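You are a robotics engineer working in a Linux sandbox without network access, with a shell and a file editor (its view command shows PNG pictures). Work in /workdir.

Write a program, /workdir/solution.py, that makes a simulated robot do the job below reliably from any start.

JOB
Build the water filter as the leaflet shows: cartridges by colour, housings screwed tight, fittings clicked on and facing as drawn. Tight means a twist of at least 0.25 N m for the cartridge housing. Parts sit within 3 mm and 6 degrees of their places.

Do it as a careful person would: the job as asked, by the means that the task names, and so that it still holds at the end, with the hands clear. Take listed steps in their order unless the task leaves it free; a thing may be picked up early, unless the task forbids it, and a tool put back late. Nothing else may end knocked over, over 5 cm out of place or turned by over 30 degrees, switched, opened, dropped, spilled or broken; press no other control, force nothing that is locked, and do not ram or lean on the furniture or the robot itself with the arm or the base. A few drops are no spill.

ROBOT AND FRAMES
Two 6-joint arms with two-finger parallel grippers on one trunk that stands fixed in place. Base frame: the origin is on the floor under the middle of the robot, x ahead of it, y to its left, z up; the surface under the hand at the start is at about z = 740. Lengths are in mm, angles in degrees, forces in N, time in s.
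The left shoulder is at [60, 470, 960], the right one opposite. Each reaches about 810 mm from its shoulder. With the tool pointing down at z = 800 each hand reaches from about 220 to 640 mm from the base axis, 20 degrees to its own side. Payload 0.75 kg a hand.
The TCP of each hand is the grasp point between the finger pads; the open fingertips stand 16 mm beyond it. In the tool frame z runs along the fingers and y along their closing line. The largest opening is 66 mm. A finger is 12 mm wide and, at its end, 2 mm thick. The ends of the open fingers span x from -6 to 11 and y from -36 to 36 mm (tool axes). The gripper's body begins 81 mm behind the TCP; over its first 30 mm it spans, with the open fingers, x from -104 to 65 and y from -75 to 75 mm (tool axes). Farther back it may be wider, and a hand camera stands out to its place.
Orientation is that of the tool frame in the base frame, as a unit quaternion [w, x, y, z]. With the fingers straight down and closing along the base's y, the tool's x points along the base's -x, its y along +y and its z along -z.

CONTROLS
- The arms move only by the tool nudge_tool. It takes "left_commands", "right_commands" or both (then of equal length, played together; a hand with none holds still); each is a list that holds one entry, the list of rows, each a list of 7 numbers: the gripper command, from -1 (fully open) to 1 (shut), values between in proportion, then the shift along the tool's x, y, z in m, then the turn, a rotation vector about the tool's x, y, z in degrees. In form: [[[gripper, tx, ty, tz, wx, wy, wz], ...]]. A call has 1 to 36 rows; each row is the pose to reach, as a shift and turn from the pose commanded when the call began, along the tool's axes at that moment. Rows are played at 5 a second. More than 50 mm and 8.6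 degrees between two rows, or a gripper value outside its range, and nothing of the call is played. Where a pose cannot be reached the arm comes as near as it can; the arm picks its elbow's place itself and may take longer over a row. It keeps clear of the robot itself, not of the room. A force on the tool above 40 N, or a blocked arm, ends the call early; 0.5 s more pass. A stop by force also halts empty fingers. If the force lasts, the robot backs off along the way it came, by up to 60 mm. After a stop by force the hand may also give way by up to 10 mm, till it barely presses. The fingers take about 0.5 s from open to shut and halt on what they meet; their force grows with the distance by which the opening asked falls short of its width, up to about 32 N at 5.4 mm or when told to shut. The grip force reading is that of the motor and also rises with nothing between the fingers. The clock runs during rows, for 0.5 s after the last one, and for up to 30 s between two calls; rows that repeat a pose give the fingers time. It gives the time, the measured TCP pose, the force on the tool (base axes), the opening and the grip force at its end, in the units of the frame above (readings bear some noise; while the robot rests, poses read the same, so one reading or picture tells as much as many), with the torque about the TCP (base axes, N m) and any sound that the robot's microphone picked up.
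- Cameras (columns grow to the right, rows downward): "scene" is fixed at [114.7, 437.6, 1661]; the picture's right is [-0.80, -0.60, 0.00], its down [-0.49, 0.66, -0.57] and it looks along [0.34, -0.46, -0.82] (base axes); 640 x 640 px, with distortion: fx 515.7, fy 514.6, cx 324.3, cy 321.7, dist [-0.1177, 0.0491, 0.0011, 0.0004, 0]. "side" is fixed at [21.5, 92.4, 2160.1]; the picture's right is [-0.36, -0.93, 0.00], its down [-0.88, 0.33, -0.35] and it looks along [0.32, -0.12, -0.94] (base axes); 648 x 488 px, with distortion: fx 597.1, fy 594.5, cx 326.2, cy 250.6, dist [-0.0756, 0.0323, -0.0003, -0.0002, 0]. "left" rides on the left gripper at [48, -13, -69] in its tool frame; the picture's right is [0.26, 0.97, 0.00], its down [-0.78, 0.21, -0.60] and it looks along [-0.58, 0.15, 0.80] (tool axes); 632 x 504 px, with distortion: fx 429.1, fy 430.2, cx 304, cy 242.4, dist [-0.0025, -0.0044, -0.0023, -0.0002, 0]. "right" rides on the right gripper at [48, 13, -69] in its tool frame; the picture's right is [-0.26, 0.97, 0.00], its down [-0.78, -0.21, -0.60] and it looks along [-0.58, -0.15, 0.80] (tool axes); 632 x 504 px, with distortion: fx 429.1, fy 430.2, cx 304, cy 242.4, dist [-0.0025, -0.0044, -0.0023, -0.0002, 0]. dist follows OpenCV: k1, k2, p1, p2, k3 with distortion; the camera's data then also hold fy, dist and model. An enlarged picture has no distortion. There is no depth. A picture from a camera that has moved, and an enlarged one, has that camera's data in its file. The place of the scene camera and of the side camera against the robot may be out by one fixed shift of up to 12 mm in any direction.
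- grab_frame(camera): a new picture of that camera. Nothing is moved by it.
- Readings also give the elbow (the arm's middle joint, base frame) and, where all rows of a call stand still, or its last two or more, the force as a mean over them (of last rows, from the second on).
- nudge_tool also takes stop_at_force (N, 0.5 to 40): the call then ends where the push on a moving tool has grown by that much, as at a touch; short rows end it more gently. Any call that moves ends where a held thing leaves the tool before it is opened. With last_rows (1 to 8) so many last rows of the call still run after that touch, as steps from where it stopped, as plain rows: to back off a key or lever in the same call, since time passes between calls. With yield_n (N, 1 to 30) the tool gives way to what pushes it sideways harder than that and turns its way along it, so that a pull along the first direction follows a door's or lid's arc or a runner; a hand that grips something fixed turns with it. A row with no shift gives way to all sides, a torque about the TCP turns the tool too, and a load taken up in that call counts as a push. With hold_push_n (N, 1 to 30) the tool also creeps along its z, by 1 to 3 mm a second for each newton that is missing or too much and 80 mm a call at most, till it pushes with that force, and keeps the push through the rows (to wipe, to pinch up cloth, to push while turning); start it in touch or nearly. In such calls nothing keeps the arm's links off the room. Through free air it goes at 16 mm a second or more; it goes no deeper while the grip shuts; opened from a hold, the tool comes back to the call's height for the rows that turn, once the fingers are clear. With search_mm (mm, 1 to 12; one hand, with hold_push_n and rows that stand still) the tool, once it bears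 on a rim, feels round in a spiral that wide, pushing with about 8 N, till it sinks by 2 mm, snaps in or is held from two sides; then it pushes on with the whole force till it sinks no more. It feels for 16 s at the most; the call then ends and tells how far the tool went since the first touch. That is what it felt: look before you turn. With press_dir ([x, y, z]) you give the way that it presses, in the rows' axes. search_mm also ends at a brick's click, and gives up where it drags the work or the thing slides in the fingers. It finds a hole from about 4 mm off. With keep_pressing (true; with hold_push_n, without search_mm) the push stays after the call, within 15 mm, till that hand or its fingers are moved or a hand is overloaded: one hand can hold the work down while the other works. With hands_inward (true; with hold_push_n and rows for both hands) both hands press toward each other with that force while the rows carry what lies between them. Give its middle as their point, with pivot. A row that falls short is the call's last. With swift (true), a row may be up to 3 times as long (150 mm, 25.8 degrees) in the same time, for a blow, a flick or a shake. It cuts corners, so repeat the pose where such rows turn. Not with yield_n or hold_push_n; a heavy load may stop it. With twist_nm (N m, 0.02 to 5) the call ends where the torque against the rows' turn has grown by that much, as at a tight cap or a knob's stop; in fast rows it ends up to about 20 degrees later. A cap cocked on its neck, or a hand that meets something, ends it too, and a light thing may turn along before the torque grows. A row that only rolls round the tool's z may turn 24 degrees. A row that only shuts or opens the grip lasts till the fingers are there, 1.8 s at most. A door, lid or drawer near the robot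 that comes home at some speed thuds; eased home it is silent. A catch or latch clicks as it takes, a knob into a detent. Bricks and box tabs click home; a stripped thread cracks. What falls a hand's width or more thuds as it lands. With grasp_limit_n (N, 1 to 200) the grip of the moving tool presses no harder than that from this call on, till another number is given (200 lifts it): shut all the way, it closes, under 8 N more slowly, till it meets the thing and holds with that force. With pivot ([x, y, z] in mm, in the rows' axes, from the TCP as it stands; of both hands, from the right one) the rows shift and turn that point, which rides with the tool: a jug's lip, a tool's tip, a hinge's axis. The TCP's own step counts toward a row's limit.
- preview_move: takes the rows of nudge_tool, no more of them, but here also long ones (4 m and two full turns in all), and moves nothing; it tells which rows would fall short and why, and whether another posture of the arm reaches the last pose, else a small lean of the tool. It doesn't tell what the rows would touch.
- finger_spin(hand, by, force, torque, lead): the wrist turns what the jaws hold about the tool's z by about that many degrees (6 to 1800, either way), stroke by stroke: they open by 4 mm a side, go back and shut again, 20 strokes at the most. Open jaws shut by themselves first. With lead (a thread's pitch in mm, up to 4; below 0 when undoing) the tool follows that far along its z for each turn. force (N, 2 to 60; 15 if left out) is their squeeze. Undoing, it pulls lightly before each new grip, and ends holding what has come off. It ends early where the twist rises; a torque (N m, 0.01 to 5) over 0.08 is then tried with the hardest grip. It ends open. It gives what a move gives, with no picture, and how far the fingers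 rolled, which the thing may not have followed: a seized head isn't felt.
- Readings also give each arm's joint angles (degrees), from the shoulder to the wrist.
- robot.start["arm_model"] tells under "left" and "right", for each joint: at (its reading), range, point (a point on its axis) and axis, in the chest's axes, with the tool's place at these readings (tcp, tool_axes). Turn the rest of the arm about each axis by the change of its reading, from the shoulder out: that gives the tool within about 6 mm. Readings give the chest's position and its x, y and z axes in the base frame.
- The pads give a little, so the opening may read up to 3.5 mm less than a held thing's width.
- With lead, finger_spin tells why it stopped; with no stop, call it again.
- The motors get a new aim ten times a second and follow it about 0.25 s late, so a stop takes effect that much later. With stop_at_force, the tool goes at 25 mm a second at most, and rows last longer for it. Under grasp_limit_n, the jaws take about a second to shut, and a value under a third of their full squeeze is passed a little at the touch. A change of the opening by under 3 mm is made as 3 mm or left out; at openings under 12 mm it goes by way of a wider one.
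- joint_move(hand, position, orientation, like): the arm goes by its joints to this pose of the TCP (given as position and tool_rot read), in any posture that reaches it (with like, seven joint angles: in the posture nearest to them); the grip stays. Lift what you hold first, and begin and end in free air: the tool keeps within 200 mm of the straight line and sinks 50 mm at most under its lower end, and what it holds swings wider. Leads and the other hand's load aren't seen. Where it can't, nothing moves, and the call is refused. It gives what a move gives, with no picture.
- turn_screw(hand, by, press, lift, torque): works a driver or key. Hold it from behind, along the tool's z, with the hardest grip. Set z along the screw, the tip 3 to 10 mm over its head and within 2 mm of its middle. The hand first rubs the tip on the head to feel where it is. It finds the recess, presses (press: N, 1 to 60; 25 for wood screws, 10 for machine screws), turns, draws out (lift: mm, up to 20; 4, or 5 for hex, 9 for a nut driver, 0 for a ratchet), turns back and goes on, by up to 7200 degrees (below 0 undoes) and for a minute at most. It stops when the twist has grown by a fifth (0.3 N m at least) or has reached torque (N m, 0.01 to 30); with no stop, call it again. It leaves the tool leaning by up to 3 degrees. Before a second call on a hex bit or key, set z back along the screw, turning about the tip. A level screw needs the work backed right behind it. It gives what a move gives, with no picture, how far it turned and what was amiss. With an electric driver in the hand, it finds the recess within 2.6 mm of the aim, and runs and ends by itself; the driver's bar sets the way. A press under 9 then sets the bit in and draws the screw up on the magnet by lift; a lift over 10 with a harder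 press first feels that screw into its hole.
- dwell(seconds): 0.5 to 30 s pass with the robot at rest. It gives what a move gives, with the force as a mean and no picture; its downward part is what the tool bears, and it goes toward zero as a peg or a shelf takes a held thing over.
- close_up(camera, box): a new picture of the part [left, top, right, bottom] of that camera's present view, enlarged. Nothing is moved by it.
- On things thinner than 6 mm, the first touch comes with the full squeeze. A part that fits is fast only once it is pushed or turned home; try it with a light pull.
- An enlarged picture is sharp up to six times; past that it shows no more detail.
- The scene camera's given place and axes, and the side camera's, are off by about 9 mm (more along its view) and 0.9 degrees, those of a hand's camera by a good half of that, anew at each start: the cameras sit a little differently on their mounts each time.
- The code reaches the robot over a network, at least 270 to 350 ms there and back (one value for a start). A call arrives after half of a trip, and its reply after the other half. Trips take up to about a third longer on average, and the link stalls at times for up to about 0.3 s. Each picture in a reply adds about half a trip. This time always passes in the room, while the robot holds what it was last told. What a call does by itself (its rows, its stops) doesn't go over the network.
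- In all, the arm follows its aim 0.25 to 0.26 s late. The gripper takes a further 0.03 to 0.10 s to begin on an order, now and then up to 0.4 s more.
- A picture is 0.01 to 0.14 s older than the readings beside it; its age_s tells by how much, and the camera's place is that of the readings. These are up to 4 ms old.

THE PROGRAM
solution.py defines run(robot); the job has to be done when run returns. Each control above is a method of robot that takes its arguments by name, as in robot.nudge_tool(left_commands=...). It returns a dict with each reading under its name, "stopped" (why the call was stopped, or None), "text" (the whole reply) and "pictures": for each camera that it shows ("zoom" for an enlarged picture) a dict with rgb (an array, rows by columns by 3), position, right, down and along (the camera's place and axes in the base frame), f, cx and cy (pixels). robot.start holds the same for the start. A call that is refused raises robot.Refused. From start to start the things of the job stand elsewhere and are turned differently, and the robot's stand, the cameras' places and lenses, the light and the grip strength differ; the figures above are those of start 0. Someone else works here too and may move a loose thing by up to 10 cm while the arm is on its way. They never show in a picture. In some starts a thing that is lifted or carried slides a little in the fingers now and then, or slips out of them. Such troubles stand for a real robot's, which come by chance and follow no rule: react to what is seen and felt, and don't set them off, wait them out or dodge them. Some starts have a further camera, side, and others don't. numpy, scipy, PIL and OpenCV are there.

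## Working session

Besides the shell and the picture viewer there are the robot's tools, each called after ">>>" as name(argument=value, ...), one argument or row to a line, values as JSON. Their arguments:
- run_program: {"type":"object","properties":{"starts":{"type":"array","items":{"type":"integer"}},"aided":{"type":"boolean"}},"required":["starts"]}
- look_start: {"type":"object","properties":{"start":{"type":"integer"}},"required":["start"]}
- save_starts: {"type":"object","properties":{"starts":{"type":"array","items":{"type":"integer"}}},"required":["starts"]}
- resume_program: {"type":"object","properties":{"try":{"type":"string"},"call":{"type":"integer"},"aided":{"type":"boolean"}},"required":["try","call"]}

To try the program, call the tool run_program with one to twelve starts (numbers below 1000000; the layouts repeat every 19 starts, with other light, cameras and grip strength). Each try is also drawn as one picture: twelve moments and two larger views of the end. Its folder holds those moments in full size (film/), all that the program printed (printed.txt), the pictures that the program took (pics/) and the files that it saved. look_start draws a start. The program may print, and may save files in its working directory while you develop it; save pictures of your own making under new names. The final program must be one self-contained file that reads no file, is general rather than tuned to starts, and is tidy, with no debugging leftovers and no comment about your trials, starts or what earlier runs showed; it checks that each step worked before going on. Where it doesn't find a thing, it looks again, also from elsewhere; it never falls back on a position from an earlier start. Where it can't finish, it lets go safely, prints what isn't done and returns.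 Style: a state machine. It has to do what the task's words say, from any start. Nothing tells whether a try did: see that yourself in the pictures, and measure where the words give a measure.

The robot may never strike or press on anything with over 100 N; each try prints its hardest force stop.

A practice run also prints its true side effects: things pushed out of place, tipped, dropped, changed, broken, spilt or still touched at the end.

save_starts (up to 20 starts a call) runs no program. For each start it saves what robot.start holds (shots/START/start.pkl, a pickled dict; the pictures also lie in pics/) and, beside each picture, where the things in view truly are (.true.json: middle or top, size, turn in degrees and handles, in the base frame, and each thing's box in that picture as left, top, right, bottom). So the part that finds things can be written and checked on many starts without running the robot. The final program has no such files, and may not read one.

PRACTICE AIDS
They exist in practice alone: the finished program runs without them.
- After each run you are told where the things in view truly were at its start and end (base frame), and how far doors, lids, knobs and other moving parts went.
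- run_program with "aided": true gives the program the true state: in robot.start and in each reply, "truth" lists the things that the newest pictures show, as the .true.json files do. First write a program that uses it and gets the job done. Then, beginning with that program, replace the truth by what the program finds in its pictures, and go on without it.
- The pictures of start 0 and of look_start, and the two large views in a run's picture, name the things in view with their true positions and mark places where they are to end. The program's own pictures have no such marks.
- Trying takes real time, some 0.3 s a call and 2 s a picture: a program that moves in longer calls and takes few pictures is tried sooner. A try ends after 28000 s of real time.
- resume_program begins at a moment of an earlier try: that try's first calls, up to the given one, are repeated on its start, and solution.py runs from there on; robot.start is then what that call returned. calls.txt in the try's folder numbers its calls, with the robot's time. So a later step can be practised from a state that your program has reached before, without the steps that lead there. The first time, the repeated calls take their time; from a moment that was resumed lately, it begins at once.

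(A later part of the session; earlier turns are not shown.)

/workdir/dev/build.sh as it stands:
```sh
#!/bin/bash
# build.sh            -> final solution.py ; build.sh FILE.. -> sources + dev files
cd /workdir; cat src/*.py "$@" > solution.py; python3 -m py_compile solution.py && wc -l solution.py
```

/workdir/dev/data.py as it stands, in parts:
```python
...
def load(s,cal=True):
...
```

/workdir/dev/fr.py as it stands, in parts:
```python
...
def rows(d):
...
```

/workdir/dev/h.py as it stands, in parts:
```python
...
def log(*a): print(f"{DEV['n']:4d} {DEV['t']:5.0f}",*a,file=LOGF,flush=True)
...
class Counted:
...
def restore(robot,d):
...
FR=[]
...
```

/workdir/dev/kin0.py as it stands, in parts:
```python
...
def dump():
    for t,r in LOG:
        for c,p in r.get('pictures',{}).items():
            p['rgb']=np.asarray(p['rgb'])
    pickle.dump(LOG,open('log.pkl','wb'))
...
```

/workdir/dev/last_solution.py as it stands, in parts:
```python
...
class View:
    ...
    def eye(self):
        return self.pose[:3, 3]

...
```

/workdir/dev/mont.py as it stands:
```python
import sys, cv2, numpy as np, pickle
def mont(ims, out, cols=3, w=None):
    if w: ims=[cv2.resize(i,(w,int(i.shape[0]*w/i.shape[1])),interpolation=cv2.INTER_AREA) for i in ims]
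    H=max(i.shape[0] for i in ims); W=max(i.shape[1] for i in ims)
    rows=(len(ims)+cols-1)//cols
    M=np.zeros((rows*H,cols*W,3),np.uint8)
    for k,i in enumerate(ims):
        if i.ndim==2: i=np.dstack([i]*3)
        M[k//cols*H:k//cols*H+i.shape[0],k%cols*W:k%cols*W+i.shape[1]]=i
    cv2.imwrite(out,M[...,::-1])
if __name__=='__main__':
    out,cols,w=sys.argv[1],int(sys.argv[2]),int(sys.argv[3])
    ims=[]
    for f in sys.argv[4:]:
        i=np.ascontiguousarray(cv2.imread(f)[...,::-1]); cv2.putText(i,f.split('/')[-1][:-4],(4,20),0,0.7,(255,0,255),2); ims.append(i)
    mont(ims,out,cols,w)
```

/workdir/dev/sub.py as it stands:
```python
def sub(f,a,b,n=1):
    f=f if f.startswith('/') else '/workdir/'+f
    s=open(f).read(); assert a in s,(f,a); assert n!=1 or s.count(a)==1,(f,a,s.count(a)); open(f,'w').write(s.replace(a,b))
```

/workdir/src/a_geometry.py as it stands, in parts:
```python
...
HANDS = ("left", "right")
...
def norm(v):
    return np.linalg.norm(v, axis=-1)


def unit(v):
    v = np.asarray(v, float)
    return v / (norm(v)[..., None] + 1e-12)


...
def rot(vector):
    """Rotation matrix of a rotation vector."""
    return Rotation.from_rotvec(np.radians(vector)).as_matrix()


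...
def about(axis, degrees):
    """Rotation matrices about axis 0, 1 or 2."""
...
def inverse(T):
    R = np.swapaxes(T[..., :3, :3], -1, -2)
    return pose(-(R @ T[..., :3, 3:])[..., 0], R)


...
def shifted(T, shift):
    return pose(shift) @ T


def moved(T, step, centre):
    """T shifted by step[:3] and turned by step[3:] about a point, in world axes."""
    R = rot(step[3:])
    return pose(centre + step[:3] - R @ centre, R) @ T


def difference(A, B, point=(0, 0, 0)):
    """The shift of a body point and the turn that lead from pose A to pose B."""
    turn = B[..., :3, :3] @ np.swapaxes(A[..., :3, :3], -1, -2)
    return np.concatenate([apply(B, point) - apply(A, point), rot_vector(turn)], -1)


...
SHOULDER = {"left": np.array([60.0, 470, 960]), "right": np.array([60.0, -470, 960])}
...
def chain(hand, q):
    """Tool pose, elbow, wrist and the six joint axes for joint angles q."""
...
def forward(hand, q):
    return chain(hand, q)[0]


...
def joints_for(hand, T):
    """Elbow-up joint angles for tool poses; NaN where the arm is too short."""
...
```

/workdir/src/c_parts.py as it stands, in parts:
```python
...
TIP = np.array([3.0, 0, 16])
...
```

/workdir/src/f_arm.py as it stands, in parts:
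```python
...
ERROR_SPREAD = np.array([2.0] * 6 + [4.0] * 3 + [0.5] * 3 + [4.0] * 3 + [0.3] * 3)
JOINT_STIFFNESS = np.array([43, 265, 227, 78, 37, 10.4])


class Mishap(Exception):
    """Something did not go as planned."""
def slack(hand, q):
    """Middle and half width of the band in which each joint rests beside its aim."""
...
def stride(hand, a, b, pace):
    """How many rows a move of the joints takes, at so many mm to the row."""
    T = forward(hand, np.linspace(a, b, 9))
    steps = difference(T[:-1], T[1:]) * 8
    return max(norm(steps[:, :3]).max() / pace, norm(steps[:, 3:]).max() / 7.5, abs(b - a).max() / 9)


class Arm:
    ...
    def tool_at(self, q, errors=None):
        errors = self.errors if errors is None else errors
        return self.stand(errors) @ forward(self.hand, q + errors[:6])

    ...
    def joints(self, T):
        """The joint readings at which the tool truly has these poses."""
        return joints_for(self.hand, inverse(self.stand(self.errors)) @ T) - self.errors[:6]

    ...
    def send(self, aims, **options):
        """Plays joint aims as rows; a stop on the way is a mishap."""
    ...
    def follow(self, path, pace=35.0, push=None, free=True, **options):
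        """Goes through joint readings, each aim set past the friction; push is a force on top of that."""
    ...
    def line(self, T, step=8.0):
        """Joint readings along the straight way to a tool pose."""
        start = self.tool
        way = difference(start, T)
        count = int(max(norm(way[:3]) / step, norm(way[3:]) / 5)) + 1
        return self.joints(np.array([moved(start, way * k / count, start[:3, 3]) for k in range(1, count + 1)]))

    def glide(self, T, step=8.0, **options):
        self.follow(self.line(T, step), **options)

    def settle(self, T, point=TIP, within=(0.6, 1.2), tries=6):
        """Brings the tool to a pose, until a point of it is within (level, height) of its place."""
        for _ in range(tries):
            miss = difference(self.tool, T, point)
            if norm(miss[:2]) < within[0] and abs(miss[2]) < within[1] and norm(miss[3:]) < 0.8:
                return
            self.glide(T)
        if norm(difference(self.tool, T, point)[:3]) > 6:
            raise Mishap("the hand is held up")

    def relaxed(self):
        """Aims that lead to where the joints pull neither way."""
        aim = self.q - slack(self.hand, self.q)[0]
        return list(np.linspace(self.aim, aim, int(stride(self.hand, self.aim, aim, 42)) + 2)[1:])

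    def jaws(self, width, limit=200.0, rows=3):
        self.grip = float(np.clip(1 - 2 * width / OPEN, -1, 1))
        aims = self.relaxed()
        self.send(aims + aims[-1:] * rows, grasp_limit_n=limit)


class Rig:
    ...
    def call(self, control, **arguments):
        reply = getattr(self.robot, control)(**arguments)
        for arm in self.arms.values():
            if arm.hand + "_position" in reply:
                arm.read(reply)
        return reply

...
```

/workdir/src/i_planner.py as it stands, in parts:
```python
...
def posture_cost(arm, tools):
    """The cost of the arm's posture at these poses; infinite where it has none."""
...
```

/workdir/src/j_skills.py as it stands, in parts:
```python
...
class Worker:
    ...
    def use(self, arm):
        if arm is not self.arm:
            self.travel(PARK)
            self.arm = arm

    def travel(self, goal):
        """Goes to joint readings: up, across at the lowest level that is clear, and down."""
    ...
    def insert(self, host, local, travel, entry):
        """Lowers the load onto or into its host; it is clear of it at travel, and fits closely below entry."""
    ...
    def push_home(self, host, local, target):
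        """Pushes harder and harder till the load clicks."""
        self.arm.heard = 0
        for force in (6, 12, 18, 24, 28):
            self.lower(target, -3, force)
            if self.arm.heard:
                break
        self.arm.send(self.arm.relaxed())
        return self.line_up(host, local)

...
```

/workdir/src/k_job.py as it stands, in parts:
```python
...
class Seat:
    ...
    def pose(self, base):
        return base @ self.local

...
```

```bash
cd /workdir && cat src/k_job.py dev/h.py
```

```text
# ---------------------------------------------------------------- the job

class Seat:
    """Where a kind of thing belongs on the base. It is let go so far above that; from there, it is clear
    of its host at travel and fits it closely below entry."""

    def __init__(self, step, kind, place, height, travel, above=0.0, entry=None):
        self.step, self.kind, self.travel, self.above = step, kind, travel, above
        self.entry = travel if entry is None else entry
        self.local = pose([*place, height])
        self.thing = None

    def pose(self, base):
        return base @ self.local

    def goal(self, base):
        return Places([equivalents(self.kind, shifted(self.pose(base), Z * self.above))], self.travel)


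def leaflet(base):
    """The seats in the order of the leaflet's steps; within a step, the farthest first."""
    stations = [(x, 0) for x in STATIONS.values()]
    seats = [*(Seat(2, "seal", place, DECK, 0, 19) for place in stations),
             *(Seat(3, name, (x, 0), DECK + 14.6, 16.2) for name, x in STATIONS.items()),
             *(Seat(4, "plug", place, DECK + 89.6, 9.8) for place in stations),
             *(Seat(5, "housing", place, DECK + 4.5, 99, 6, 4.1) for place in stations),
             Seat(6, "strainer", INLET, DECK + 1.5, 13.3),
             Seat(7, "gauge", GAUGE_PIN, DECK, 15.8), Seat(7, "elbow", INLET, DECK, 23.4),
             Seat(8, "collar", CAP_PIN, DECK, 23.8), Seat(8, "collar", TAP_PIN, DECK, 23.8),
             Seat(9, "cap", CAP_PIN, DECK + 9, 14.8), Seat(9, "faucet", TAP_PIN, DECK + 9, 14.8)]
    return sorted(seats, key=lambda seat: (seat.step, -norm(seat.pose(base)[:3, 3] - list(SHOULDER.values())).min()))


CLICKING = {"plug", "gauge", "elbow", "cap", "faucet"}
TALL = {*STATIONS, "plug", "housing", "gauge", "faucet"}


class Job:
    """The state machine: each state is a method that returns the next one."""

    def __init__(self, robot):
        self.worker = Worker(robot)
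        self.world = self.worker.world
        self.seats = []
        self.seat = self.thing = self.transfer = self.target = None
        self.mishaps, self.doubt = 0, False

    def run(self):
        state = self.survey
        while state:
            try:
                state = state()
            except Mishap as mishap:
                print(f"Setback: {mishap}.")
                self.mishaps += 1
                state = self.recover if self.mishaps < 12 else None

    def survey(self):
        """Finds the base, learns the errors of the arms from it, and finds all other things."""
        worker, world = self.worker, self.world
        for arm in worker.arms:
            arm.follow([PARK])
        views = []
        for arm in worker.arms:
            worker.use(arm)
            views += worker.look_from(SURVEY)
        world.base.pose = spot_base(views)
        if world.base.pose is None:
            raise Mishap("the base is not seen")
        for arm in worker.arms[::-1]:
            worker.use(arm)
            place = world.base.pose[:3, 3]
            views += worker.look_round(place + unit(SHOULDER[arm.hand] - place) * [50, 50, 0] + Z * DECK, 8)
        base, _ = calibrate(worker.rig.arms, views, world.base.pose)
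        world.move_base(base)
        world.find(views, world.things[1:])
        self.seats = leaflet(world.base.pose)
        return self.choose

    def search(self):
        """Looks over the whole table again, and closely where the last thing was."""
        worker, world = self.worker, self.world
        views = []
        for arm in sorted(worker.arms, key=lambda arm: arm is not worker.arm):
            worker.use(arm)
            views += worker.look_round(self.last_place, 3) + worker.look_from(SURVEY)
        for thing in world.known(world.base):
            if not thing.seat and thing.kind not in FIXTURES:
                fit = judge(views, thing.kind, thing.pose, world.others(thing))
                thing.pose = fit.pose if fit.quality > 0.48 else None
        world.find(views, [thing for thing in world.things if thing.pose is None], anywhere=True)
        if any(thing.pose is None for thing in world.of(self.seat.kind)):
            raise Mishap(f"a {self.seat.kind} is not found")
        return self.choose

    def choose(self):
        """Takes the next seat of the leaflet and plans the next move for it."""
        world, arms = self.world, self.worker.arms
        waiting = [seat for seat in self.seats if not seat.thing]
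        if not waiting:
            return self.finish
        self.seat = waiting[0]
        things = [thing for thing in world.of(self.seat.kind) if not thing.seat]
        if any(thing.pose is None for thing in things):
            return self.search
        self.goal = self.seat.goal(world.base.pose)
        options = self.rescues(waiting) or self.moves(things, self.goal) or self.clearings(things, self.goal)
        if not options:
            raise Mishap(f"no way to move the {self.seat.kind}")
        self.thing, self.transfer = min(options, key=lambda option: option[1].cost)
        return self.pick

    def moves(self, things, goal):
        plans = [(thing, plan(self.worker.arms, self.world, thing, goal, Terrain(self.world, thing))) for thing in things]
        return [(thing, transfer) for thing, transfer in plans if transfer]

    def loose(self):
        return [thing for thing in self.world.known() if not thing.seat and thing.kind not in FIXTURES]

    def put_aside(self, thing, waiting, away_from=None):
        """The move, if any, that brings a thing to where it can wait for its turn."""
        world, base = self.world, self.world.base.pose
        turn = [seat.kind for seat in waiting].index(thing.kind)
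        ahead = Terrain(world, thing, more=[(SHAPES[seat.kind], seat.pose(base)) for seat in waiting[:turn]])
        transfer = plan(self.worker.arms, world, thing, waiting[turn].goal(base), Terrain(world, thing), ahead, away_from)
        return [(thing, transfer)] if transfer else []

    def rescues(self, waiting):
        """The move of a thing behind the base that the next part would shut off."""
        world, seat = self.world, waiting[0]
        if seat.kind in TALL:
            terrains = [Terrain(world, *self.loose(), more=more)
                        for more in ((), [(SHAPES[seat.kind], seat.pose(world.base.pose))])]
            for thing in self.loose():
                if thing.centre[0] > world.base.pose[0, 3] and any(later.kind == thing.kind for later in waiting[1:]):
                    now, then = (pick_cost(self.worker.arms, thing, terrain).min() for terrain in terrains)
                    if then > now + 1.5 and (options := self.put_aside(thing, waiting)):
                        return options
        return []

    def clearings(self, things, goal):
        """The move of a loose thing that is in the way of those wanted."""
        waiting = [seat for seat in self.seats if not seat.thing]
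        for thing in things:
            for other in sorted(self.loose(), key=lambda other: norm(other.centre - thing.centre))[1:4]:
                if plan(self.worker.arms, self.world, thing, goal, Terrain(self.world, thing, other)):
                    if options := self.put_aside(other, waiting, thing.centre):
                        return options
        return []

    def pick(self):
        self.last_place = self.thing.centre
        return self.carry if self.worker.pick(self.thing, self.transfer) else self.choose

    def carry(self):
        self.target = self.worker.carry(self.transfer)
        self.last_place = self.target[:3, 3]
        return self.mount if self.transfer.places is self.goal else self.set_down

    def set_down(self):
        worker, places = self.worker, self.transfer.places
        if places.host:
            worker.insert(places.host, inverse(places.host.pose) @ self.target, places.travel, places.travel)
        else:
            worker.set_down(self.target)
        worker.let_go(self.transfer.opening)
        self.thing.travel = places.travel
        worker.observe(self.thing, self.target)
        return self.choose

    def mount(self):
        worker, seat, host = self.worker, self.seat, self.world.base
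        if seat.kind == "plug":
            host = min((other.thing for other in self.seats if other.kind in STATIONS),
                       key=lambda thing: norm(thing.centre - self.target[:3, 3]))
        local = inverse(host.pose) @ self.target
        if seat.kind == "seal":
            worker.hook_seal(local)
        else:
            target = worker.insert(host, local, seat.travel, seat.entry)
            if seat.kind in CLICKING:
                worker.push_home(host, local, target)
        worker.let_go(self.transfer.opening)
        return self.tighten if seat.kind == "housing" else self.check

    def tighten(self):
        self.worker.screw(self.thing)
        return self.check

    def check(self):
        """Looks whether the part sits in its place."""
        worker, world, thing, seat = self.worker, self.world, self.thing, self.seat
        view = worker.arm.look()
        released, thing.pose = thing.pose, seat.pose(world.base.pose)
        wanted = seat.pose(worker.regard_host(view, world.base))
        fit = best(fit_pose([view], thing.shape, T, HELD, world.others(thing)) for T in (wanted, released))
        miss = difference(wanted, fit.pose)
        turn = angle(wanted[:3, 2], fit.pose[:3, 2]) if thing.kind in ROUND else norm(miss[3:])
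        if fit.quality < 0.4 or norm(miss[:3]) > 2 or turn > 4.5:
            thing.pose, thing.travel = (fit.pose if fit.quality > 0.4 else None), seat.travel
            raise Mishap(f"the {thing.kind} does not sit right")
        thing.seat, seat.thing = seat, thing
        return self.choose

    def recover(self):
        worker = self.worker
        if worker.load:
            worker.load = None
        worker.arm.jaws(OPEN)
        return self.choose

    def finish(self):
        self.worker.travel(PARK)
        print("The water filter is built.")


def run(robot):
    Job(robot).run()


# ---- dev harness
import pickle, os, time, json, sys, traceback
np.set_printoptions(precision=1,suppress=True,linewidth=220,legacy='1.25')
CFG=json.load(open('/workdir/dev/cfg.json'))
LOGF=open('log.txt','a'); DEV={'n':0,'t':0,'p':0,'last':None}
def log(*a): print(f"{DEV['n']:4d} {DEV['t']:5.0f}",*a,file=LOGF,flush=True)
def overlay(v,items,name,others=()):
    im=v.rgb.copy()
    for (sh,T),col in zip(items,((255,0,255),(0,255,255),(255,255,0))):
        for u in Outline(v,sh,T,others).pixels: cv2.circle(im,(int(u[0]*16),int(u[1]*16)),14,col,-1,cv2.LINE_AA,4)
    cv2.imwrite(f"p{DEV['n']:04d}{name}.jpg",im[...,::-1],[cv2.IMWRITE_JPEG_QUALITY,88])
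class Counted:
    def __init__(s,robot): s.r=robot; s.start=robot.start; s.Refused=robot.Refused
    def __getattr__(s,k):
        def f(**a):
            r=getattr(s.r,k)(**a); DEV['n']+=1; DEV['t']=r.get('time',DEV['t'])
            if 'truth' in r and r['truth']: DEV['truth']=r['truth']
            if 'left_position' in r:
                DEV['last']=r
                extra=[l for l in r['text'].split('\n') if not l.startswith(('left','right','time','chest','truth','stop')) and l.strip()]
                if k=='nudge_tool' and (extra or r['stopped']): log('   !!',r['stopped'] or '',*extra)
            return r
        return f
def snapshot(job):
    w=job.worker; W=job.world
    return dict(n=DEV['n'],t=DEV['t'],arms=[{k:v for k,v in a.__dict__.items() if k!='rig'} for a in w.arms],arm=w.arms.index(w.arm),
        cams={k:dict(rgb=v.rgb,f=v.focal[0],fy=v.focal[1],cx=v.middle[0],cy=v.middle[1],dist=v.lens,position=v.eye,right=v.pose[:3,0],down=v.pose[:3,1],along=v.pose[:3,2]) for k,v in w.rig.cameras.items() if k in HANDS} if not DEV.get('cams') else DEV['cams'],
        things=[(t.pose,t.travel,job.seats.index(t.seat) if t.seat else None) for t in W.things],inland=W.inland,base0=DEV.get('base0'),kinds=[s.kind for s in job.seats],last=getattr(job,'last_place',None))
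def restore(robot,d):
    job=Job.__new__(Job); w=Worker.__new__(Worker); rig=Rig.__new__(Rig); rig.robot=robot; rig.cameras={k:View(p) for k,p in d['cams'].items()}; rig.arms={}
    for a in d['arms']:
        arm=rig.arms[a['hand']]=Arm.__new__(Arm); arm.__dict__=dict(a,rig=rig)
    R=Rig; globals()['Rig']=lambda robot: rig
    job.__init__(robot); globals()['Rig']=R
    job.worker.arm=job.worker.arms[d['arm']]; W=job.world; W.inland=d['inland']; DEV.update(n=d['n'],t=d['t'],base0=d['base0']); job.last_place=d['last']
    job.seats=[s for s in leaflet(d['base0']) if s.kind in d['kinds']]
    for t,(P,tr,k) in zip(W.things,d['things']):
        t.pose,t.travel=P,tr
        if k is not None: t.seat=job.seats[k]; t.seat.thing=t
    return job
def patch(cls,name):
    def deco(f):
        old=getattr(cls,name)
        def new(self,*a,**k): return f(old,self,*a,**k)
        new.__name__=name; setattr(cls,name,new)
    return deco
_best=best; _fit=fit_pose; _judge=judge; LAST={}
def fit_pose(*a,**k):
    f=_fit(*a,**k); LAST.setdefault('fits',[]).append(f); return f
def judge(*a,**k):
    f=_judge(*a,**k); LAST.setdefault('judged',[]).append(f); return f
def top(key):
    fs=LAST.pop(key,[]); return (_best(fs),len(fs)) if fs else (Fit(np.eye(4)),0)
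FR=[]
@patch(Arm,'send')
def _(old,s,aims,**o):
    a0,q0=s.aim.copy(),s.q.copy(); ok=False
    try: old(s,aims,**o); ok=True
    finally: FR.append((s.hand,DEV['n'],DEV['t'],a0,np.array(aims),q0,s.q.copy(),ok,s.force,s.torque))
@patch(Arm,'look')
def _(old,s,*a):
    LAST.clear(); LAST['view']=old(s,*a); return LAST['view']
@patch(Worker,'observe')
def _(old,s,thing,T):
    try: return old(s,thing,T)
    finally:
        f,n=top('judged'); log(f'  observe {thing.kind} q{f.quality:.2f} s{f.seen:.2f} n{n}',difference(T,f.pose,thing.shape.centre)); overlay(LAST['view'],[(thing.shape,f.pose)],'obs_'+thing.kind)
@patch(Worker,'regard_load')
def _(old,s,view):
    P=s.load_pose; LAST.pop('fits',0)
    try: return old(s,view)
    finally:
        f,n=top('fits'); log(f'  load {s.load.kind} q{f.quality:.2f} s{f.seen:.2f} n{n}',difference(P,f.pose),'w',s.arm.width); overlay(view,[(s.load.shape,f.pose)],'look_'+s.load.kind)
@patch(Worker,'regard_host')
def _(old,s,view,host):
    P=host.pose; LAST.pop('fits',0)
    try: return old(s,view,host)
    finally:
        f,n=top('fits'); log(f'  host {host.kind} q{f.quality:.2f} s{f.seen:.2f} n{n}',difference(P,f.pose))
        if s.load: overlay(view,[(s.load.shape,s.load_pose),(host.shape,f.pose)],'look_'+s.load.kind,s.world.others(host)+[(s.load.shape,s.load_pose)])
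@patch(Worker,'line_up')
def _(old,s,host,local):
    T=old(s,host,local); log('  rel',difference(T,s.load_pose)); return T
@patch(Worker,'bring')
def _(old,s,T,shift,*a):
    n=DEV['n']; old(s,T,shift,*a); log('  bring',shift,'miss',difference(shifted(T,shift),s.load_pose),'n',DEV['n']-n)
@patch(Worker,'lower')
def _(old,s,T,h,force=0.0):
    try: old(s,T,h,force)
    finally: log(f'  lower {h:.1f} F{force}',difference(T,s.load_pose),'F',s.arm.force,'w',s.arm.width)
@patch(Arm,'jaws')
def _(old,s,w,*a,**k):
    T=s.tool; old(s,w,*a,**k); log(f'  jaws {w} -> {s.width}',difference(T,s.tool,TIP)[:3])
@patch(Worker,'turn')
def _(old,s,tools,*a):
    r=old(s,tools,*a); log('  turn',r,f'{s.twist():.2f}',s.arm.force,'at',norm(rot_vector(inverse(tools)@s.arm.tool)).argmin(),'of',len(tools),'lean',angle(tools[0,:3,2],-Z).round(),s.arm.tool[:3,3]-tools[0,:3,3]); return r
@patch(Job,'check')
def _(old,s):
    try: return old(s)
    finally:
        f,n=top('fits'); T=s.seat.pose(s.world.base.pose); log(f'  check {s.thing.kind} q{f.quality:.2f} s{f.seen:.2f}',difference(T,f.pose)); overlay(LAST['view'],[(s.thing.shape,f.pose)],'chk_'+s.thing.kind,s.world.others(s.thing))
@patch(Job,'pick')
def _(old,s):
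    t=s.transfer; log(f"TRANSFER {s.thing.kind} {t.arm.hand} from",s.thing.centre.round(),f'tilt {angle(s.thing.pose[:3,2],Z):.0f} lean {angle((t.source@t.hold)[:3,2],-Z):.0f} w {t.width} ->','SEAT' if t.places is s.goal else 'STAND' if t.places.host else 'table',t.poses[0,:3,3].round(),f'tilt {angle(t.poses[0,:3,2],Z):.0f} lean {angle((t.poses[0]@t.hold)[:3,2],-Z):.0f} cost {t.cost:.1f}')
    return old(s)
@patch(Job,'survey')
def _(old,s):
    r=old(s); DEV['base0']=s.world.base.pose
    log('found',[(t.kind,None if t.pose is None else t.centre.round().tolist()) for t in s.world.things]); [log(a.hand,a.errors) for a in s.worker.arms]; return r
def run(robot):
    robot=Counted(robot); state=None
    if CFG.get('resume'):
        job=restore(robot,pickle.load(open(CFG['resume'],'rb'))); job.survey=job.choose
    else: job=Job(robot)
    for name in [n for n in 'survey search choose pick carry set_down mount tighten check recover finish press nudge'.split() if hasattr(job,n)]:
        def wrapped(f=getattr(job,name),name=name):
            if name=='choose':
                if CFG.get('kinds'): job.seats=[s for s in job.seats if s.kind in CFG['kinds'] or s.thing]
                pickle.dump(snapshot(job),open(f"c{DEV['n']:04d}.pkl",'wb'))
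                if sum(bool(s.thing) for s in job.seats)>=CFG.get('seats',99) or job.mishaps>=CFG.get('mishaps',99): return None
            t0=time.process_time()
            try: return f()
            except Mishap as m: log('MISHAP',name,m); raise
            finally:
                if time.process_time()-t0>5: log('  cpu',name,round(time.process_time()-t0))
        setattr(job,name,wrapped)
    if CFG.get('resume'): job.survey=job.choose
    try: job.run()
    except Exception: log(traceback.format_exc()); print(traceback.format_exc()[-300:])
    pickle.dump(FR,open('fr.pkl','wb'))
    log('END seated',sum(bool(s.thing) for s in job.seats),'mishaps',job.mishaps); print('seated',sum(bool(s.thing) for s in job.seats),'of',len(job.seats),'calls',DEV['n'])
```

```bash
cd /workdir && cat dev/e6.py dev/sub.py dev/core.py dev/fr.py && ls runs | tail -12 && ls runs/025_start37 | grep pkl && cat runs/025_start37/log.txt | cut -c1-170 | head -90
```

```text
import pickle
def run(robot):
    rng=np.random.default_rng(0); L=[]
    posts=[[35,25,75,0,80,30],[45,42,42,0,70,-20],[10,-5,115,10,70,0],[50,38,65,-30,35,60],[20,10,100,20,60,-60]]
    for k,q in enumerate(posts):
        aim={}
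        for h in HANDS:
            qq=np.array(q,float)
            if h=='left' and k in(1,3): qq[0]-=40
            T=forward(h,qq); x,y,z,w=Rotation.from_matrix(T[:3,:3]).as_quat()
            r=robot.joint_move(hand=h,position=T[:3,3].tolist(),orientation=[w,x,y,z],like=np.insert(qq,2,0).tolist()); aim[h]=qq
        L.append((k,'jm',dict(aim),r))
        def step(dq,rows=1,tag='s'):
            a={}
            for h in HANDS:
                R=[]
                for i in range(rows):
                    D=inverse(forward(h,aim[h]))@forward(h,aim[h]+dq*(i+1)/rows); R.append([-1,*(D[:3,3]/1000),*rot_vector(D)])
                a[h+'_commands']=[np.array(R).tolist()]; aim[h]=aim[h]+dq
            r=robot.nudge_tool(**a); L.append((k,tag,dict(aim),r))
        sc=np.array([1,2.5,1.2,1,1,1])
        for s in (-1,1,-1):
            step(s*sc*1.2,3,'big')
            for i in range(8): step(s*sc*.05)
            for i in range(2): step(sc*0,3,'wait')
            for i in range(4): step(s*sc*.12)
        for i in range(12): step(sc*.12)
    pickle.dump([(k,t,a,{n:v for n,v in r.items() if n!='pictures'}) for k,t,a,r in L],open('log.pkl','wb'))
def sub(f,a,b,n=1):
    f=f if f.startswith('/') else '/workdir/'+f
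    s=open(f).read(); assert a in s,(f,a); assert n!=1 or s.count(a)==1,(f,a,s.count(a)); open(f,'w').write(s.replace(a,b))
import sys,glob,pickle,time,os
sys.path.insert(0,'/workdir/dev')
for _f in sorted(glob.glob('/workdir/src/*.py')): exec(compile(open(_f).read(),_f,'exec'))
from mont import mont
np.set_printoptions(precision=2,suppress=True,linewidth=200)
def draw(v,items,im=None,others=(),col=(255,0,255),r=1):
    im=v.rgb.copy() if im is None else im
    for sh,T in items:
        for u in Outline(v,sh,T,others).pixels: cv2.circle(im,(int(u[0]*16),int(u[1]*16)),int(16*r),col,-1,cv2.LINE_AA,4)
    return im
def readpose(r,h):
    w,x,y,z=r[h+'_tool_rot']; return pose(r[h+'_position'],Rotation.from_quat([x,y,z,w]).as_matrix())
def readq(r,h):
    q=np.delete(np.array(r[h+'_joint angles'],float),2); W=np.array([20,20,20,12,12,12.])
    J=jacobian(h,q)*W[:,None]; e=difference(forward(h,q),readpose(r,h))*W
    return q+np.linalg.solve(J.T@J+np.eye(6)*30**2,J.T@e)
from core import *
def rows(d):
    FR=pickle.load(open(d+'/fr.pkl','rb')); out={h:[] for h in HANDS}; dr={}
    for h,n,t,a0,aims,q0,q,ok,F,M in FR:
        if h not in dr: dr[h]=a0.copy()
        # true command: rows are relative poses
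        T=forward(h,dr[h])@inverse(forward(h,a0))@forward(h,aims[-1]); new=joints_for(h,T)
        if not ok: new=q.copy()
        out[h].append((n,t,dr[h],new,q0,q,aims,a0,F,M)); dr[h]=new
    return out
if __name__=='__main__':
  np.set_printoptions(precision=2,suppress=True,linewidth=220,formatter={'float':lambda x:f'{x:6.2f}'})
  for n,t,a0,a,q0,q,aims,b0,F,M in rows(sys.argv[1])[sys.argv[2]][int(sys.argv[3]):int(sys.argv[4])]:
    m,hf=slack(sys.argv[2],q); print(n,q.round().astype(int),'dq',np.clip(q-q0,-9,9),'lag',a-q,f'sag{m[1]:.2f}','belief',b0-a0)
022_start46
022_start47
023_start37
024_start32
024_start37
025_start32
025_start34
025_start37
025_start46
026_start37
027_start37
028_start37
c0069.pkl
c0100.pkl
c0132.pkl
c0158.pkl
fr.pkl
  69   161 found [('base', [478.0, 10.0, 770.0]), ('leaflet', [784.0, -42.0, 875.0]), ('rack', [501.0, 328.0, 752.0]), ('seal', [524.0, 396.0, 767.0]), ('seal', [525.0, 3
  69   161 left [ 0.4  0.2  0.4 -3.1  1.3  1.   8.2  1.9 -7.3 -0.3  0.1 -0.1 -0.1 -0.8  0.8  0.4 -0.5 -0. ]
  69   161 right [-0.3 -0.1 -0.3  2.5 -0.1  0.8 -1.6 -0.8  5.1 -0.1 -0.4  0.1  0.1  0.8 -0.2  0.3  0.4 -0. ]
  69   161   cpu survey 51
  69   161 TRANSFER carbon left from [357. 230. 783.] tilt 0 lean 20 w 36 -> SEAT [478.  10. 785.] tilt 0 lean 20 cost 0.4
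  70   193   jaws 48 -> 47.9 [-0.  -0.8 -0.6]
  73   204   observe carbon q0.91 s1.00 n1 [-0.3  0.2  0.3 -0.   0.   0. ]
  77   212   jaws 0 -> 34.7 [ 0.3 -0.5  0.3]
  79   214   load carbon q0.70 s0.97 n1 [-0.1 -0.4 -0.1 -0.3 -0.2 -0. ] w 34.7
  81   218   load carbon q0.55 s0.97 n25 [-0.1  0.1 -0.2 -0.   0.1  0. ] w 34.7
  81   218   host base q0.91 s0.37 n1 [-0.2 -0.   0.3 -0.3  0.  -0.3]
  81   218   rel [-0.3 -0.2 37.9  0.4  0.3  0.1]
  87   228   bring [ 0.   0.  23.2] miss [-0.3  1.3 -1.8  0.1  0.   0. ] n 6
  88   228   load carbon q0.55 s0.97 n25 [ 0.  -0.  -0.2 -0.  -0.1  0. ] w 34.7
  88   228   host base q0.90 s0.37 n1 [ 0.4  0.1  0.4 -0.1  0.   0.2]
  88   228   rel [-0.7  1.4 21.1 -0.1 -0.1 -0.1]
  94   238   bring [ 0.   0.  18.7] miss [ 1.5  0.1 -0.1  0.1 -0.1  0.1] n 6
  95   240   lower 7.2 F2 [-0.4  0.4  5.5  0.2  0.2 -0.2] F [ 2.4 -2.2  2.3] w 34.7
  96   242   lower -2.0 F2 [ 0.5 -0.7 -0.1 -0.1 -0.1 -0.3] F [ 1.2 -0.1  8.9] w 34.7
  97   242   load carbon q0.55 s0.85 n25 [ 1.5  0.6  0.3  0.4 -1.   0. ] w 34.7
  97   242   host base q0.91 s0.39 n1 [-0.2 -0.5  0.2 -0.2  0.1  0.1]
  97   242   rel [ 2.1  0.3  0.4  0.5 -1.1 -0.4]
  98   245   jaws 48 -> 47.9 [0.7 0.5 1.4]
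 100   247   host base q0.90 s0.46 n1 [ 0.   0.3  0.3 -0.   0.1 -0. ]
 100   247   check carbon q0.90 s1.00 [-0.6  0.  -0.1 -0.1  0.7 -0. ]
 100   247 TRANSFER resin left from [373. 300. 783.] tilt 0 lean 40 w 36 -> SEAT [487. -73. 785.] tilt 0 lean 40 cost 1.4
 101   250   jaws 48 -> 47.9 [-0.5  0.4  1.3]
 103   254   observe resin q0.70 s1.00 n1 [-0.4 -0.1 -0.2 -0.1 -0.5 -0.2]
 109   265   jaws 0 -> 35.0 [ 1.1 -0.2  0.7]
 111   267   load resin q0.92 s1.00 n1 [-0.4 -1.9 -0.5 -1.2  1.2  0. ] w 35.0
 113   273   load resin q0.84 s1.00 n1 [ 1.2  0.6  1.   0.1 -0.8 -0. ] w 35.0
 113   273   host base q0.90 s0.31 n1 [ 0.   0.1 -0.1 -0.1 -0.1  0. ]
 113   273   rel [ 0.   3.  40.2  0.6 -0.4  0.1]
 119   283   bring [ 0.   0.  23.2] miss [ 0.6  1.3  1.5  0.2  0.2 -0. ] n 6
 120   283   load resin q0.77 s1.00 n1 [ 0.5  0.4 -0.1  0.4 -0.4 -0. ] w 35.0
 120   283   host base q0.90 s0.31 n1 [ 0.2  0.2 -0.  -0.1 -0.1 -0. ]
 120   283   rel [ 0.9  1.5 24.4  0.5 -0.2 -0. ]
 126   292   bring [ 0.   0.  18.7] miss [-0.  -0.3  2.4 -0.4  0.1  0.2] n 6
 127   294   lower 7.2 F2 [-2.1  1.8  4.8  0.6  0.2 -0.4] F [ 2.6 -3.1  2.1] w 35.0
 128   296   lower -2.0 F2 [-1.4  1.2  0.3  0.2  0.1 -0. ] F [ 1.8 -2.   5.5] w 35.0
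 129   296   load resin q0.78 s1.00 n1 [ 0.9 -0.9  0.3 -1.  -0.8 -0. ] w 35.0
 129   296   host base q0.92 s0.30 n1 [-0.3 -0.1 -0.2 -0.1 -0.1 -0. ]
 129   296   rel [-0.2  0.4  0.8 -0.8 -0.8  0. ]
 130   298   jaws 48 -> 47.9 [ 0.2  1.  -2.2]
 132   300   host base q0.90 s0.46 n1 [ 0.2 -0.2  0.1 -0.2 -0.1  0.1]
 132   300   check resin q0.75 s1.00 [ 0.5  0.2  0.3  0.3 -0.1  0. ]
 132   300 TRANSFER sediment left from [290. 114. 783.] tilt 0 lean 5 w 36 -> SEAT [469.  94. 785.] tilt 0 lean 5 cost 0.0
 133   303   jaws 48 -> 47.9 [-0.1 -0.   0.1]
 135   308   observe sediment q0.76 s1.00 n1 [-0.4  0.3 -0.3  0.1  0.2  0.1]
 139   317   jaws 0 -> 34.0 [-0.1  0.2 -0.1]
 141   319   load sediment q0.91 s0.93 n1 [ 0.3 -0.1 -0.1 -0.  -0.   0. ] w 34.0
 143   324   load sediment q0.61 s0.93 n25 [ 0.  -1.1 -3.1 -1.4 -0.3 -0. ] w 33.7
 143   324   host base q0.83 s0.19 n1 [-1.1 -0.3 -0.9 -0.5  0.3  0.2]
 143   324   rel [-0.6  1.5 37.7 -0.6 -0.2 -0.2]
 145   328   bring [ 0.   0.  23.2] miss [-0.8  0.3 -0.6  0.2  0.1  0.2] n 2
 146   328   load sediment q0.60 s0.93 n25 [ 0.   0.  -0.1  0.  -0.   0. ] w 33.7
 146   328   host base q0.82 s0.17 n1 [ 0.8  0.1 -1.  -0.4  0.2  0. ]
 146   328   rel [-1.5  0.4 22.6  0.1  0.1  0.2]
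 152   338   bring [ 0.   0.  18.7] miss [ 1.2 -0.3  2.  -0.1 -0.1  0. ] n 6
 153   340   lower 7.2 F2 [-1.1  1.5  2.5  0.2  0.3  0. ] F [-0.3  0.2  1.5] w 33.7
 154   342   lower -2.0 F2 [-0.3  0.1  1.5 -0.   0.1  0. ] F [ 1.1 -1.8 12.1] w 33.7
 155   342   load sediment q0.59 s0.92 n25 [0.  0.  0.6 0.1 0.1 0. ] w 33.7
 155   342   host base q0.84 s0.17 n1 [-0.7  0.4 -1.2 -0.3  0.1 -0. ]
 155   342   rel [ 0.6 -0.2  2.1 -0.1  0.4  0.1]
 156   345   jaws 48 -> 47.9 [ 0.5  1.5 -4.3]
 158   347   host base q0.80 s0.23 n1 [ 0.3  0.5 -0.7  0.   0.2 -0.1]
 158   347   check sediment q0.78 s1.00 [ 0.7 -0.6  0.6 -0.3 -0.2  0. ]
 159   353 END seated 3 mishaps 0
```

```bash
cd /workdir && cat > /tmp/e.py <<'EOF'
import sys; sys.path.insert(0,'dev')
from sub import sub
sub('src/f_arm.py','''    def settle(self, T, point=TIP, within=(0.6, 1.2), tries=6):
        """Brings the tool to a pose, until a point of it is within (level, height) of its place."""
        for _ in range(tries):
            miss = difference(self.tool, T, point)
            if norm(miss[:2]) < within[0] and abs(miss[2]) < within[1] and norm(miss[3:]) < 0.8:
                return
            self.glide(T)
''','''    def settle(self, T, point=TIP, within=(0.9, 1.5), way=-Z, tries=4):
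        """Brings a point of the tool within (level, height) of a pose. Each try takes the same run-up,
        so that every joint ends on a known side of its friction."""
        goal = self.joints(T)
        run_up = self.joints(shifted(T, -5 * way)) - goal
        run_up = np.where(run_up < 0, -1, 1) * np.maximum(abs(run_up), RUN_UP)
        for _ in range(tries):
            miss = difference(self.tool, T, point)
            if norm(miss[:2]) < within[0] and abs(miss[2]) < within[1] and norm(miss[3:]) < 0.9:
                return
            self.follow([*self.line(self.tool_at(goal + run_up)), goal])
''')
sub('src/f_arm.py','''JOINT_STIFFNESS = np.array([43, 265, 227, 78, 37, 10.4])
''','''JOINT_STIFFNESS = np.array([43, 265, 227, 78, 37, 10.4])
RUN_UP = np.array([0.2, 0.6, 0.7, 0.4, 0.5, 0.4])
''')
sub('src/f_arm.py','''    def relaxed(self):
        """Aims that lead to where the joints pull neither way."""
        aim = self.q - slack(self.hand, self.q)[0]
        return list(np.linspace(self.aim, aim, int(stride(self.hand, self.aim, aim, 42)) + 2)[1:])
''','''    def relax(self):
        """Takes the aim back to where the joints pull neither way."""
        aim = self.q - slack(self.hand, self.q)[0]
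        self.send(np.linspace(self.aim, aim, int(stride(self.hand, self.aim, aim, 42)) + 2)[1:])
''')
sub('src/f_arm.py','''        aims = self.relaxed()
        self.send(aims + aims[-1:] * rows, grasp_limit_n=limit)
''','''        self.send([self.aim] * rows, grasp_limit_n=limit)
''')
sub('src/f_arm.py','''        reply = getattr(self.robot, control)(**arguments)
''','''        try:
            reply = getattr(self.robot, control)(**arguments)
        except self.robot.Refused as refusal:
            raise Mishap(f"a call was refused: {refusal}") from refusal
''')
sub('src/j_skills.py','self.arm.send(self.arm.relaxed())','self.arm.relax()')
EOF
python3 /tmp/e.py
cat > dev/e7.py <<'EOF'
def run(robot):
    robot=Counted(robot)
    job=restore(robot,pickle.load(open('/workdir/runs/025_start37/c0069.pkl','rb'))); w=job.worker
    for hand,p,lean in (('left',(480,10,900),20),('left',(490,-75,900),40),('left',(380,200,850),0),('left',(330,300,830),10),('right',(520,-100,900),15),('right',(400,-400,830),0)):
        arm=w.rig.arms[hand]; w.use(arm)
        d=unit((np.array(p)-SHOULDER[hand])*[1,1,0])
        Ts=pose(np.array(p,float),rot(np.cross(Z,d)*-lean)@about(2,np.arange(0,360,30))@about(1,180.))
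        T=Ts[posture_cost(arm,Ts).argmin()]
        w.travel(arm.joints(shifted(T,Z*30))); log(hand,arm.q)
        for k in range(8):
            t=DEV['t']; arm.settle(T,within=(0,0),tries=1); log('  settle',difference(T,arm.tool,TIP),round(DEV['t']-t,1))
        arm.glide(shifted(T,-Z*10)); log('  down10',difference(shifted(T,-Z*10),arm.tool,TIP))
        arm.glide(shifted(T,-Z*20)); log('  down20',difference(shifted(T,-Z*20),arm.tool,TIP))
    pickle.dump(FR,open('fr.pkl','wb'))
EOF
dev/build.sh dev/h.py dev/e7.py
```

```text
2184 solution.py
```

>>> resume_program(
  try="025_start37",
  call=69,
)

```text
start 37: the program ran to its end; ended at 298 s after 67 calls; force stops 0; side effects: none; picture: runs/029_start37/film.png
truly, at the start (base frame, mm): water filter base middle [481.0, 4.0, 770.0], turned -84.0 degrees; housing seal middle [529.0, 389.0, 766.0], turned -90.0 degrees; sediment cartridge middle [293.0, 110.0, 782.0], turned 53.0 degrees; cartridge plug middle [373.0, 48.0, 750.0], turned -120.0 degrees; housing seal middle [529.0, 321.0, 766.0], turned -90.0 degrees; carbon cartridge middle [361.0, 224.0, 782.0], turned -124.0 degrees; cartridge plug middle [299.0, 207.0, 750.0], turned -179.0 degrees; housing seal middle [529.0, 253.0, 766.0], turned -90.0 degrees; resin cartridge middle [379.0, 294.0, 782.0], turned 167.0 degrees; cartridge plug middle [612.0, 282.0, 750.0], turned -63.0 degrees; inlet strainer middle [599.0, 357.0, 748.0], turned -54.0 degrees; chrome collar middle [356.0, -451.0, 744.0], turned 141.0 degrees; chrome collar middle [428.0, -232.0, 744.0], turned 70.0 degrees; cartridge housing middle [624.0, -247.0, 768.0], turned 97.0 degrees; cartridge housing middle [621.0, -435.0, 768.0], turned -159.0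 degrees; cartridge housing middle [538.0, -260.0, 796.0], turned -113.0 degrees
truly, at the end (base frame, mm): water filter base middle [481.0, 4.0, 770.0], turned -84.0 degrees; housing seal middle [529.0, 389.0, 766.0], turned -90.0 degrees; sediment cartridge middle [293.0, 110.0, 782.0], turned 53.0 degrees; cartridge plug middle [373.0, 48.0, 750.0], turned -120.0 degrees; housing seal middle [529.0, 321.0, 766.0], turned -90.0 degrees; carbon cartridge middle [361.0, 224.0, 782.0], turned -124.0 degrees; cartridge plug middle [299.0, 207.0, 750.0], turned -179.0 degrees; housing seal middle [529.0, 253.0, 766.0], turned -90.0 degrees; resin cartridge middle [379.0, 294.0, 782.0], turned 167.0 degrees; cartridge plug middle [612.0, 282.0, 750.0], turned -63.0 degrees; inlet strainer middle [599.0, 357.0, 748.0], turned -54.0 degrees; chrome collar middle [356.0, -451.0, 744.0], turned 141.0 degrees; chrome collar middle [428.0, -232.0, 744.0], turned 70.0 degrees; cartridge housing middle [624.0, -247.0, 768.0], turned 97.0 degrees; cartridge housing middle [621.0, -435.0, 768.0], turned -159.0 degrees; cartridge housing middle [538.0, -260.0, 796.0], turned -113.0 degrees
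```

```bash
cd /workdir && cut -c11-120 runs/029_start37/log.txt
```

```text
 left [ 47.2  44.7  45.8   3.4  66.9 -13.4]
   settle [-0.9 -0.1 -4.2 -0.  -0.  -0.1] 2.2
   settle [ 1.7  0.6  1.4  0.1 -0.  -0.1] 2.1
   settle [ 0.1 -1.3 -0.9 -0.1 -0.2 -0. ] 2.0
   settle [-1.4 -0.1  0.9 -0.1  0.   0.1] 2.1
   settle [-0.3  0.1 -1.9  0.1  0.3 -0.1] 2.0
   settle [ 0.5  1.9 -0.5  0.  -0.   0.1] 2.1
   settle [-0.3  0.4  0.5  0.1 -0.2 -0.1] 2.0
   settle [-0.5 -0.7  2.4 -0.  -0.2  0.1] 2.0
   down10 [ 1.6  0.4  1.3  0.1  0.  -0.1]
   down20 [ 0.   0.1 -1.5  0.1  0.  -0.2]
 left [ 50.8  49.4  45.4   4.6  43.8 -10.1]
   settle [-1.4 -1.1  1.  -0.3 -0.3  0.1] 1.9
   settle [ 0.4 -0.   1.6 -0.   0.1  0.1] 2.0
   settle [ 0.   0.3  2.9 -0.1 -0.2  0.1] 2.0
   settle [ 0.7 -0.9 -0.3 -0.1  0.   0. ] 2.1
   settle [ 0.4 -1.3 -2.2 -0.2 -0.2 -0. ] 2.0
   settle [-1.5  0.5  0.1  0.1  0.2  0.1] 2.1
   settle [-0.3  1.4 -0.1  0.2 -0.  -0. ] 2.0
   settle [ 1.3 -1.7  0.9 -0.1 -0.1 -0.1] 2.1
   down10 [-0.2 -0.4 -2.5  0.2  0.2 -0.2]
   down20 [-1.5 -0.5 -2.4 -0.1  0.2 -0.3]
 left [39.5 18.8 99.7  3.6 59.4 38.9]
   settle [ 1.6 -1.1  0.5 -0.2  0.   0. ] 2.1
   settle [ 0.3  0.5  0.6 -0.2 -0.1 -0. ] 1.6
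   settle [-1.  -0.6  0.8  0.   0.   0.1] 1.6
   settle [-0.5 -0.6  1.3 -0.1 -0.1  0. ] 1.9
   settle [ 0.9  0.7  0.   0.2  0.1 -0.2] 1.6
   settle [ 0.6 -0.6 -0.5  0.1  0.   0. ] 1.7
   settle [ 1.6 -0.9 -0.2 -0.2 -0.1  0.1] 1.8
   settle [-0.5 -1.4 -0.9  0.1 -0.   0. ] 1.9
   down10 [-0.5  1.5  1.1 -0.1 -0.1  0.3]
   down20 [ 3.2  0.1 10.8 -0.5 -0.9 -0.2]
 left [ 31.8   1.2 131.3   4.   35.6   1. ]
   settle [-1.   1.1 -3.5  0.1  0.1 -0.4] 2.1
   settle [ 0.9  0.9 -0.8  0.3 -0.   0. ] 1.8
   settle [ 0.5 -1.   0.2  0.  -0.1 -0.3] 1.9
   settle [-1.1  0.7 -0.2 -0.3  0.1 -0. ] 1.6
   settle [-0.5  1.8 -1.8  0.1  0.1 -0.1] 1.9
   settle [-0.3 -2.6  0.6  0.1 -0.   0.1] 1.8
   settle [ 0.   0.2 -0.2  0.   0.4 -0. ] 1.6
   settle [ 0.1  0.9 -1.4  0.1 -0.2  0.4] 1.7
   down10 [-0.9  0.7 -0.2  0.2  0.1 -0. ]
   down20 [-0.4 -1.2  1.5 -0.1  0.2 -0.3]
 right [39.3 39.7 56.4 -3.  69.5  8.1]
   settle [ 2.   0.9  2.1  0.3 -0.2 -0.1] 2.1
   settle [ 1.2 -2.2 -0.8 -0.  -0.1 -0.2] 1.8
   settle [-0.3  1.5  1.9  0.2 -0.   0.1] 1.8
   settle [ 2.2  0.7 -1.1 -0.2  0.3  0.1] 1.9
   settle [ 0.5 -1.1 -0.2  0.2 -0.3 -0. ] 1.8
   settle [ 0.1  0.6 -0.3 -0.1  0.1 -0.1] 1.9
   settle [-1.  -1.1  1.6  0.1 -0.  -0.1] 1.8
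   settle [ 2.2  3.2 -0.6  0.3 -0.2 -0. ] 1.8
   down10 [ 0.5 -1.3  3.  -0.  -0.3 -0.1]
   down20 [-1.3 -2.3 -2.2 -0.2  0.2 -0.1]
 right [ 12.    9.5 118.4  -3.   52.1  11.3]
   settle [ 0.3  0.5  1.3  0.  -0.2 -0.3] 2.2
   settle [ 1.5 -0.3  2.2 -0.2  0.   0.1] 1.6
   settle [-1.4 -1.  -0.3 -0.2  0.1 -0.1] 1.7
   settle [-1.   1.1  0.6  0.1 -0.2  0.4] 1.9
   settle [ 0.1  0.5 -1.7 -0.1  0.  -0.1] 1.7
   settle [-0.1  0.4 -0.4 -0.1  0.   0. ] 1.8
   settle [-1.3 -0.6 -1.4  0.   0.2 -0.2] 1.8
   settle [ 1.4 -0.9  0.9  0.  -0.1  0.3] 1.9
   down10 [ 1.3  0.2  0.3 -0.   0.1  0.1]
   down20 [-1.7  0.6  0.3 -0.1  0.1  0. ]
```

```bash
cd /workdir && cat > dev/fr2.py <<'EOF'
from core import *
import glob
sets=[]
for d in ['024_start37','025_start37','025_start32','025_start34','025_start46','029_start37']:
    try: FR=pickle.load(open(f'runs/{d}/fr.pkl','rb'))
    except Exception as e: print(d,e); continue
    for hand in HANDS:
        cur=None; rows=[]
        for h,n,t,a0,aims,q0,q,ok,F,M in FR:
            if h!=hand: continue
            if cur is None: cur=forward(h,a0)
            cur=cur@inverse(forward(h,a0))@forward(h,aims[-1])
            if not ok: break
            A=np.vstack([a0,aims]); 
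            if len(aims)==36: continue
            side=np.zeros(6)
            for j in range(6):
                x=A[:,j]; dd=np.diff(x); nz=np.flatnonzero(abs(dd)>1e-3)
                if len(nz):
                    s=np.sign(dd[nz[-1]]); k=nz[-1]
                    while k>=0 and dd[k]*s>=-1e-3: k-=1
                    run=abs(x[-1]-x[k+1]); m,hf=slack(h,q)
                    if run>2*hf[j]+RUN_UP[j]*0.9: side[j]=s
            if F[2]<7: rows.append((cur.copy(),q,side))
        if len(rows)>8: sets.append((d,hand,rows))
def feats(h,q):
    T,e,w,ax=chain(h,q); out=unit((w-SHOULDER[h])[:2])
    r=(np.array([e,w,T[:3,3]])-SHOULDER[h])[:,:2]@out
    sag=r@[1.1e-3,1.55e-3,1e-3]; el=(r[1]-r[0])*1.55e-3+(r[2]-r[0])*1e-3
    lever=T[:3,3]-w; g=np.cross(lever,-Z)/200
    return np.array([0,sag,el,g@ax[3],g@ax[4],0])
S=[(h,np.array([r[0] for r in rows]),np.array([r[1] for r in rows]),np.array([r[2] for r in rows]),np.array([feats(h,r[1]) for r in rows])) for d,h,rows in sets]
def res(x,full=False):
    P=x[:24].reshape(4,6); out=[]
    for k,(h,C,q,side,f) in enumerate(S):
        E=moved(np.eye(4),x[24+6*k:30+6*k],np.array([400,0,950.]))
        lag=joints_for(h,E@C)-q
        r=(lag+P[0]+P[1]*f-side*(P[2]+P[3]*abs(f)))*(side!=0)
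        out.append(np.nan_to_num(r))
    out=np.vstack(out)
    if full: return out
    return np.r_[(out/[.1,.25,.3,.2,.25,.2]).ravel(),x[:24]*.3,x[24:]/np.tile([10,10,10,1,1,1],len(S))]
r=least_squares(res,np.zeros(24+6*len(S)),loss='soft_l1')
print(r.x[:24].reshape(4,6)); o=res(r.x,True); print([ (round(o[o[:,j]!=0,j].std(),2),(o[:,j]!=0).sum()) for j in range(6)])
print(r.x[24:].reshape(-1,6)); print(np.vstack([s[4] for s in S]).min(0),np.vstack([s[4] for s in S]).max(0))
EOF
python3 dev/fr2.py
```

```text
024_start37 [Errno 2] No such file or directory: 'runs/024_start37/fr.pkl'
[[-0.03  0.15 -0.01 -0.01  0.06 -0.06]
 [ 0.    0.93  0.36  0.44  0.24 -0.  ]
 [ 0.15  0.3   0.51  0.1   0.22  0.15]
 [ 0.    0.61 -0.07  0.07 -0.06  0.  ]]
[(np.float64(0.14), np.int64(244)), (np.float64(0.23), np.int64(280)), (np.float64(0.39), np.int64(285)), (np.float64(0.19), np.int64(245)), (np.float64(0.26), np.int64(336)), (np.float64(0.27), np.int64(279))]
[[-0.85  0.36 -3.49  0.18  0.34  0.02]
 [-1.18 -0.64 -4.35 -0.46  0.26  0.03]
 [-0.72  0.4  -3.19  0.2   0.34  0.11]
 [-1.29 -0.86 -5.63 -0.59  0.28  0.05]
 [-0.74  1.49 -4.77  0.49  0.31  0.09]
 [-0.82 -0.39 -2.51 -0.19  0.18  0.04]
 [-0.94  0.5  -3.95  0.39  0.29 -0.01]
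 [-1.09 -0.68 -3.84 -0.37  0.34  0.02]
 [-0.03 -0.65  3.1  -0.06 -0.31 -0.1 ]
 [ 0.62 -0.62 -0.86 -0.02  0.16 -0.3 ]]
[ 0.    0.51  0.38 -0.83 -0.47  0.  ] [0.   1.88 0.89 0.84 0.68 0.  ]
```

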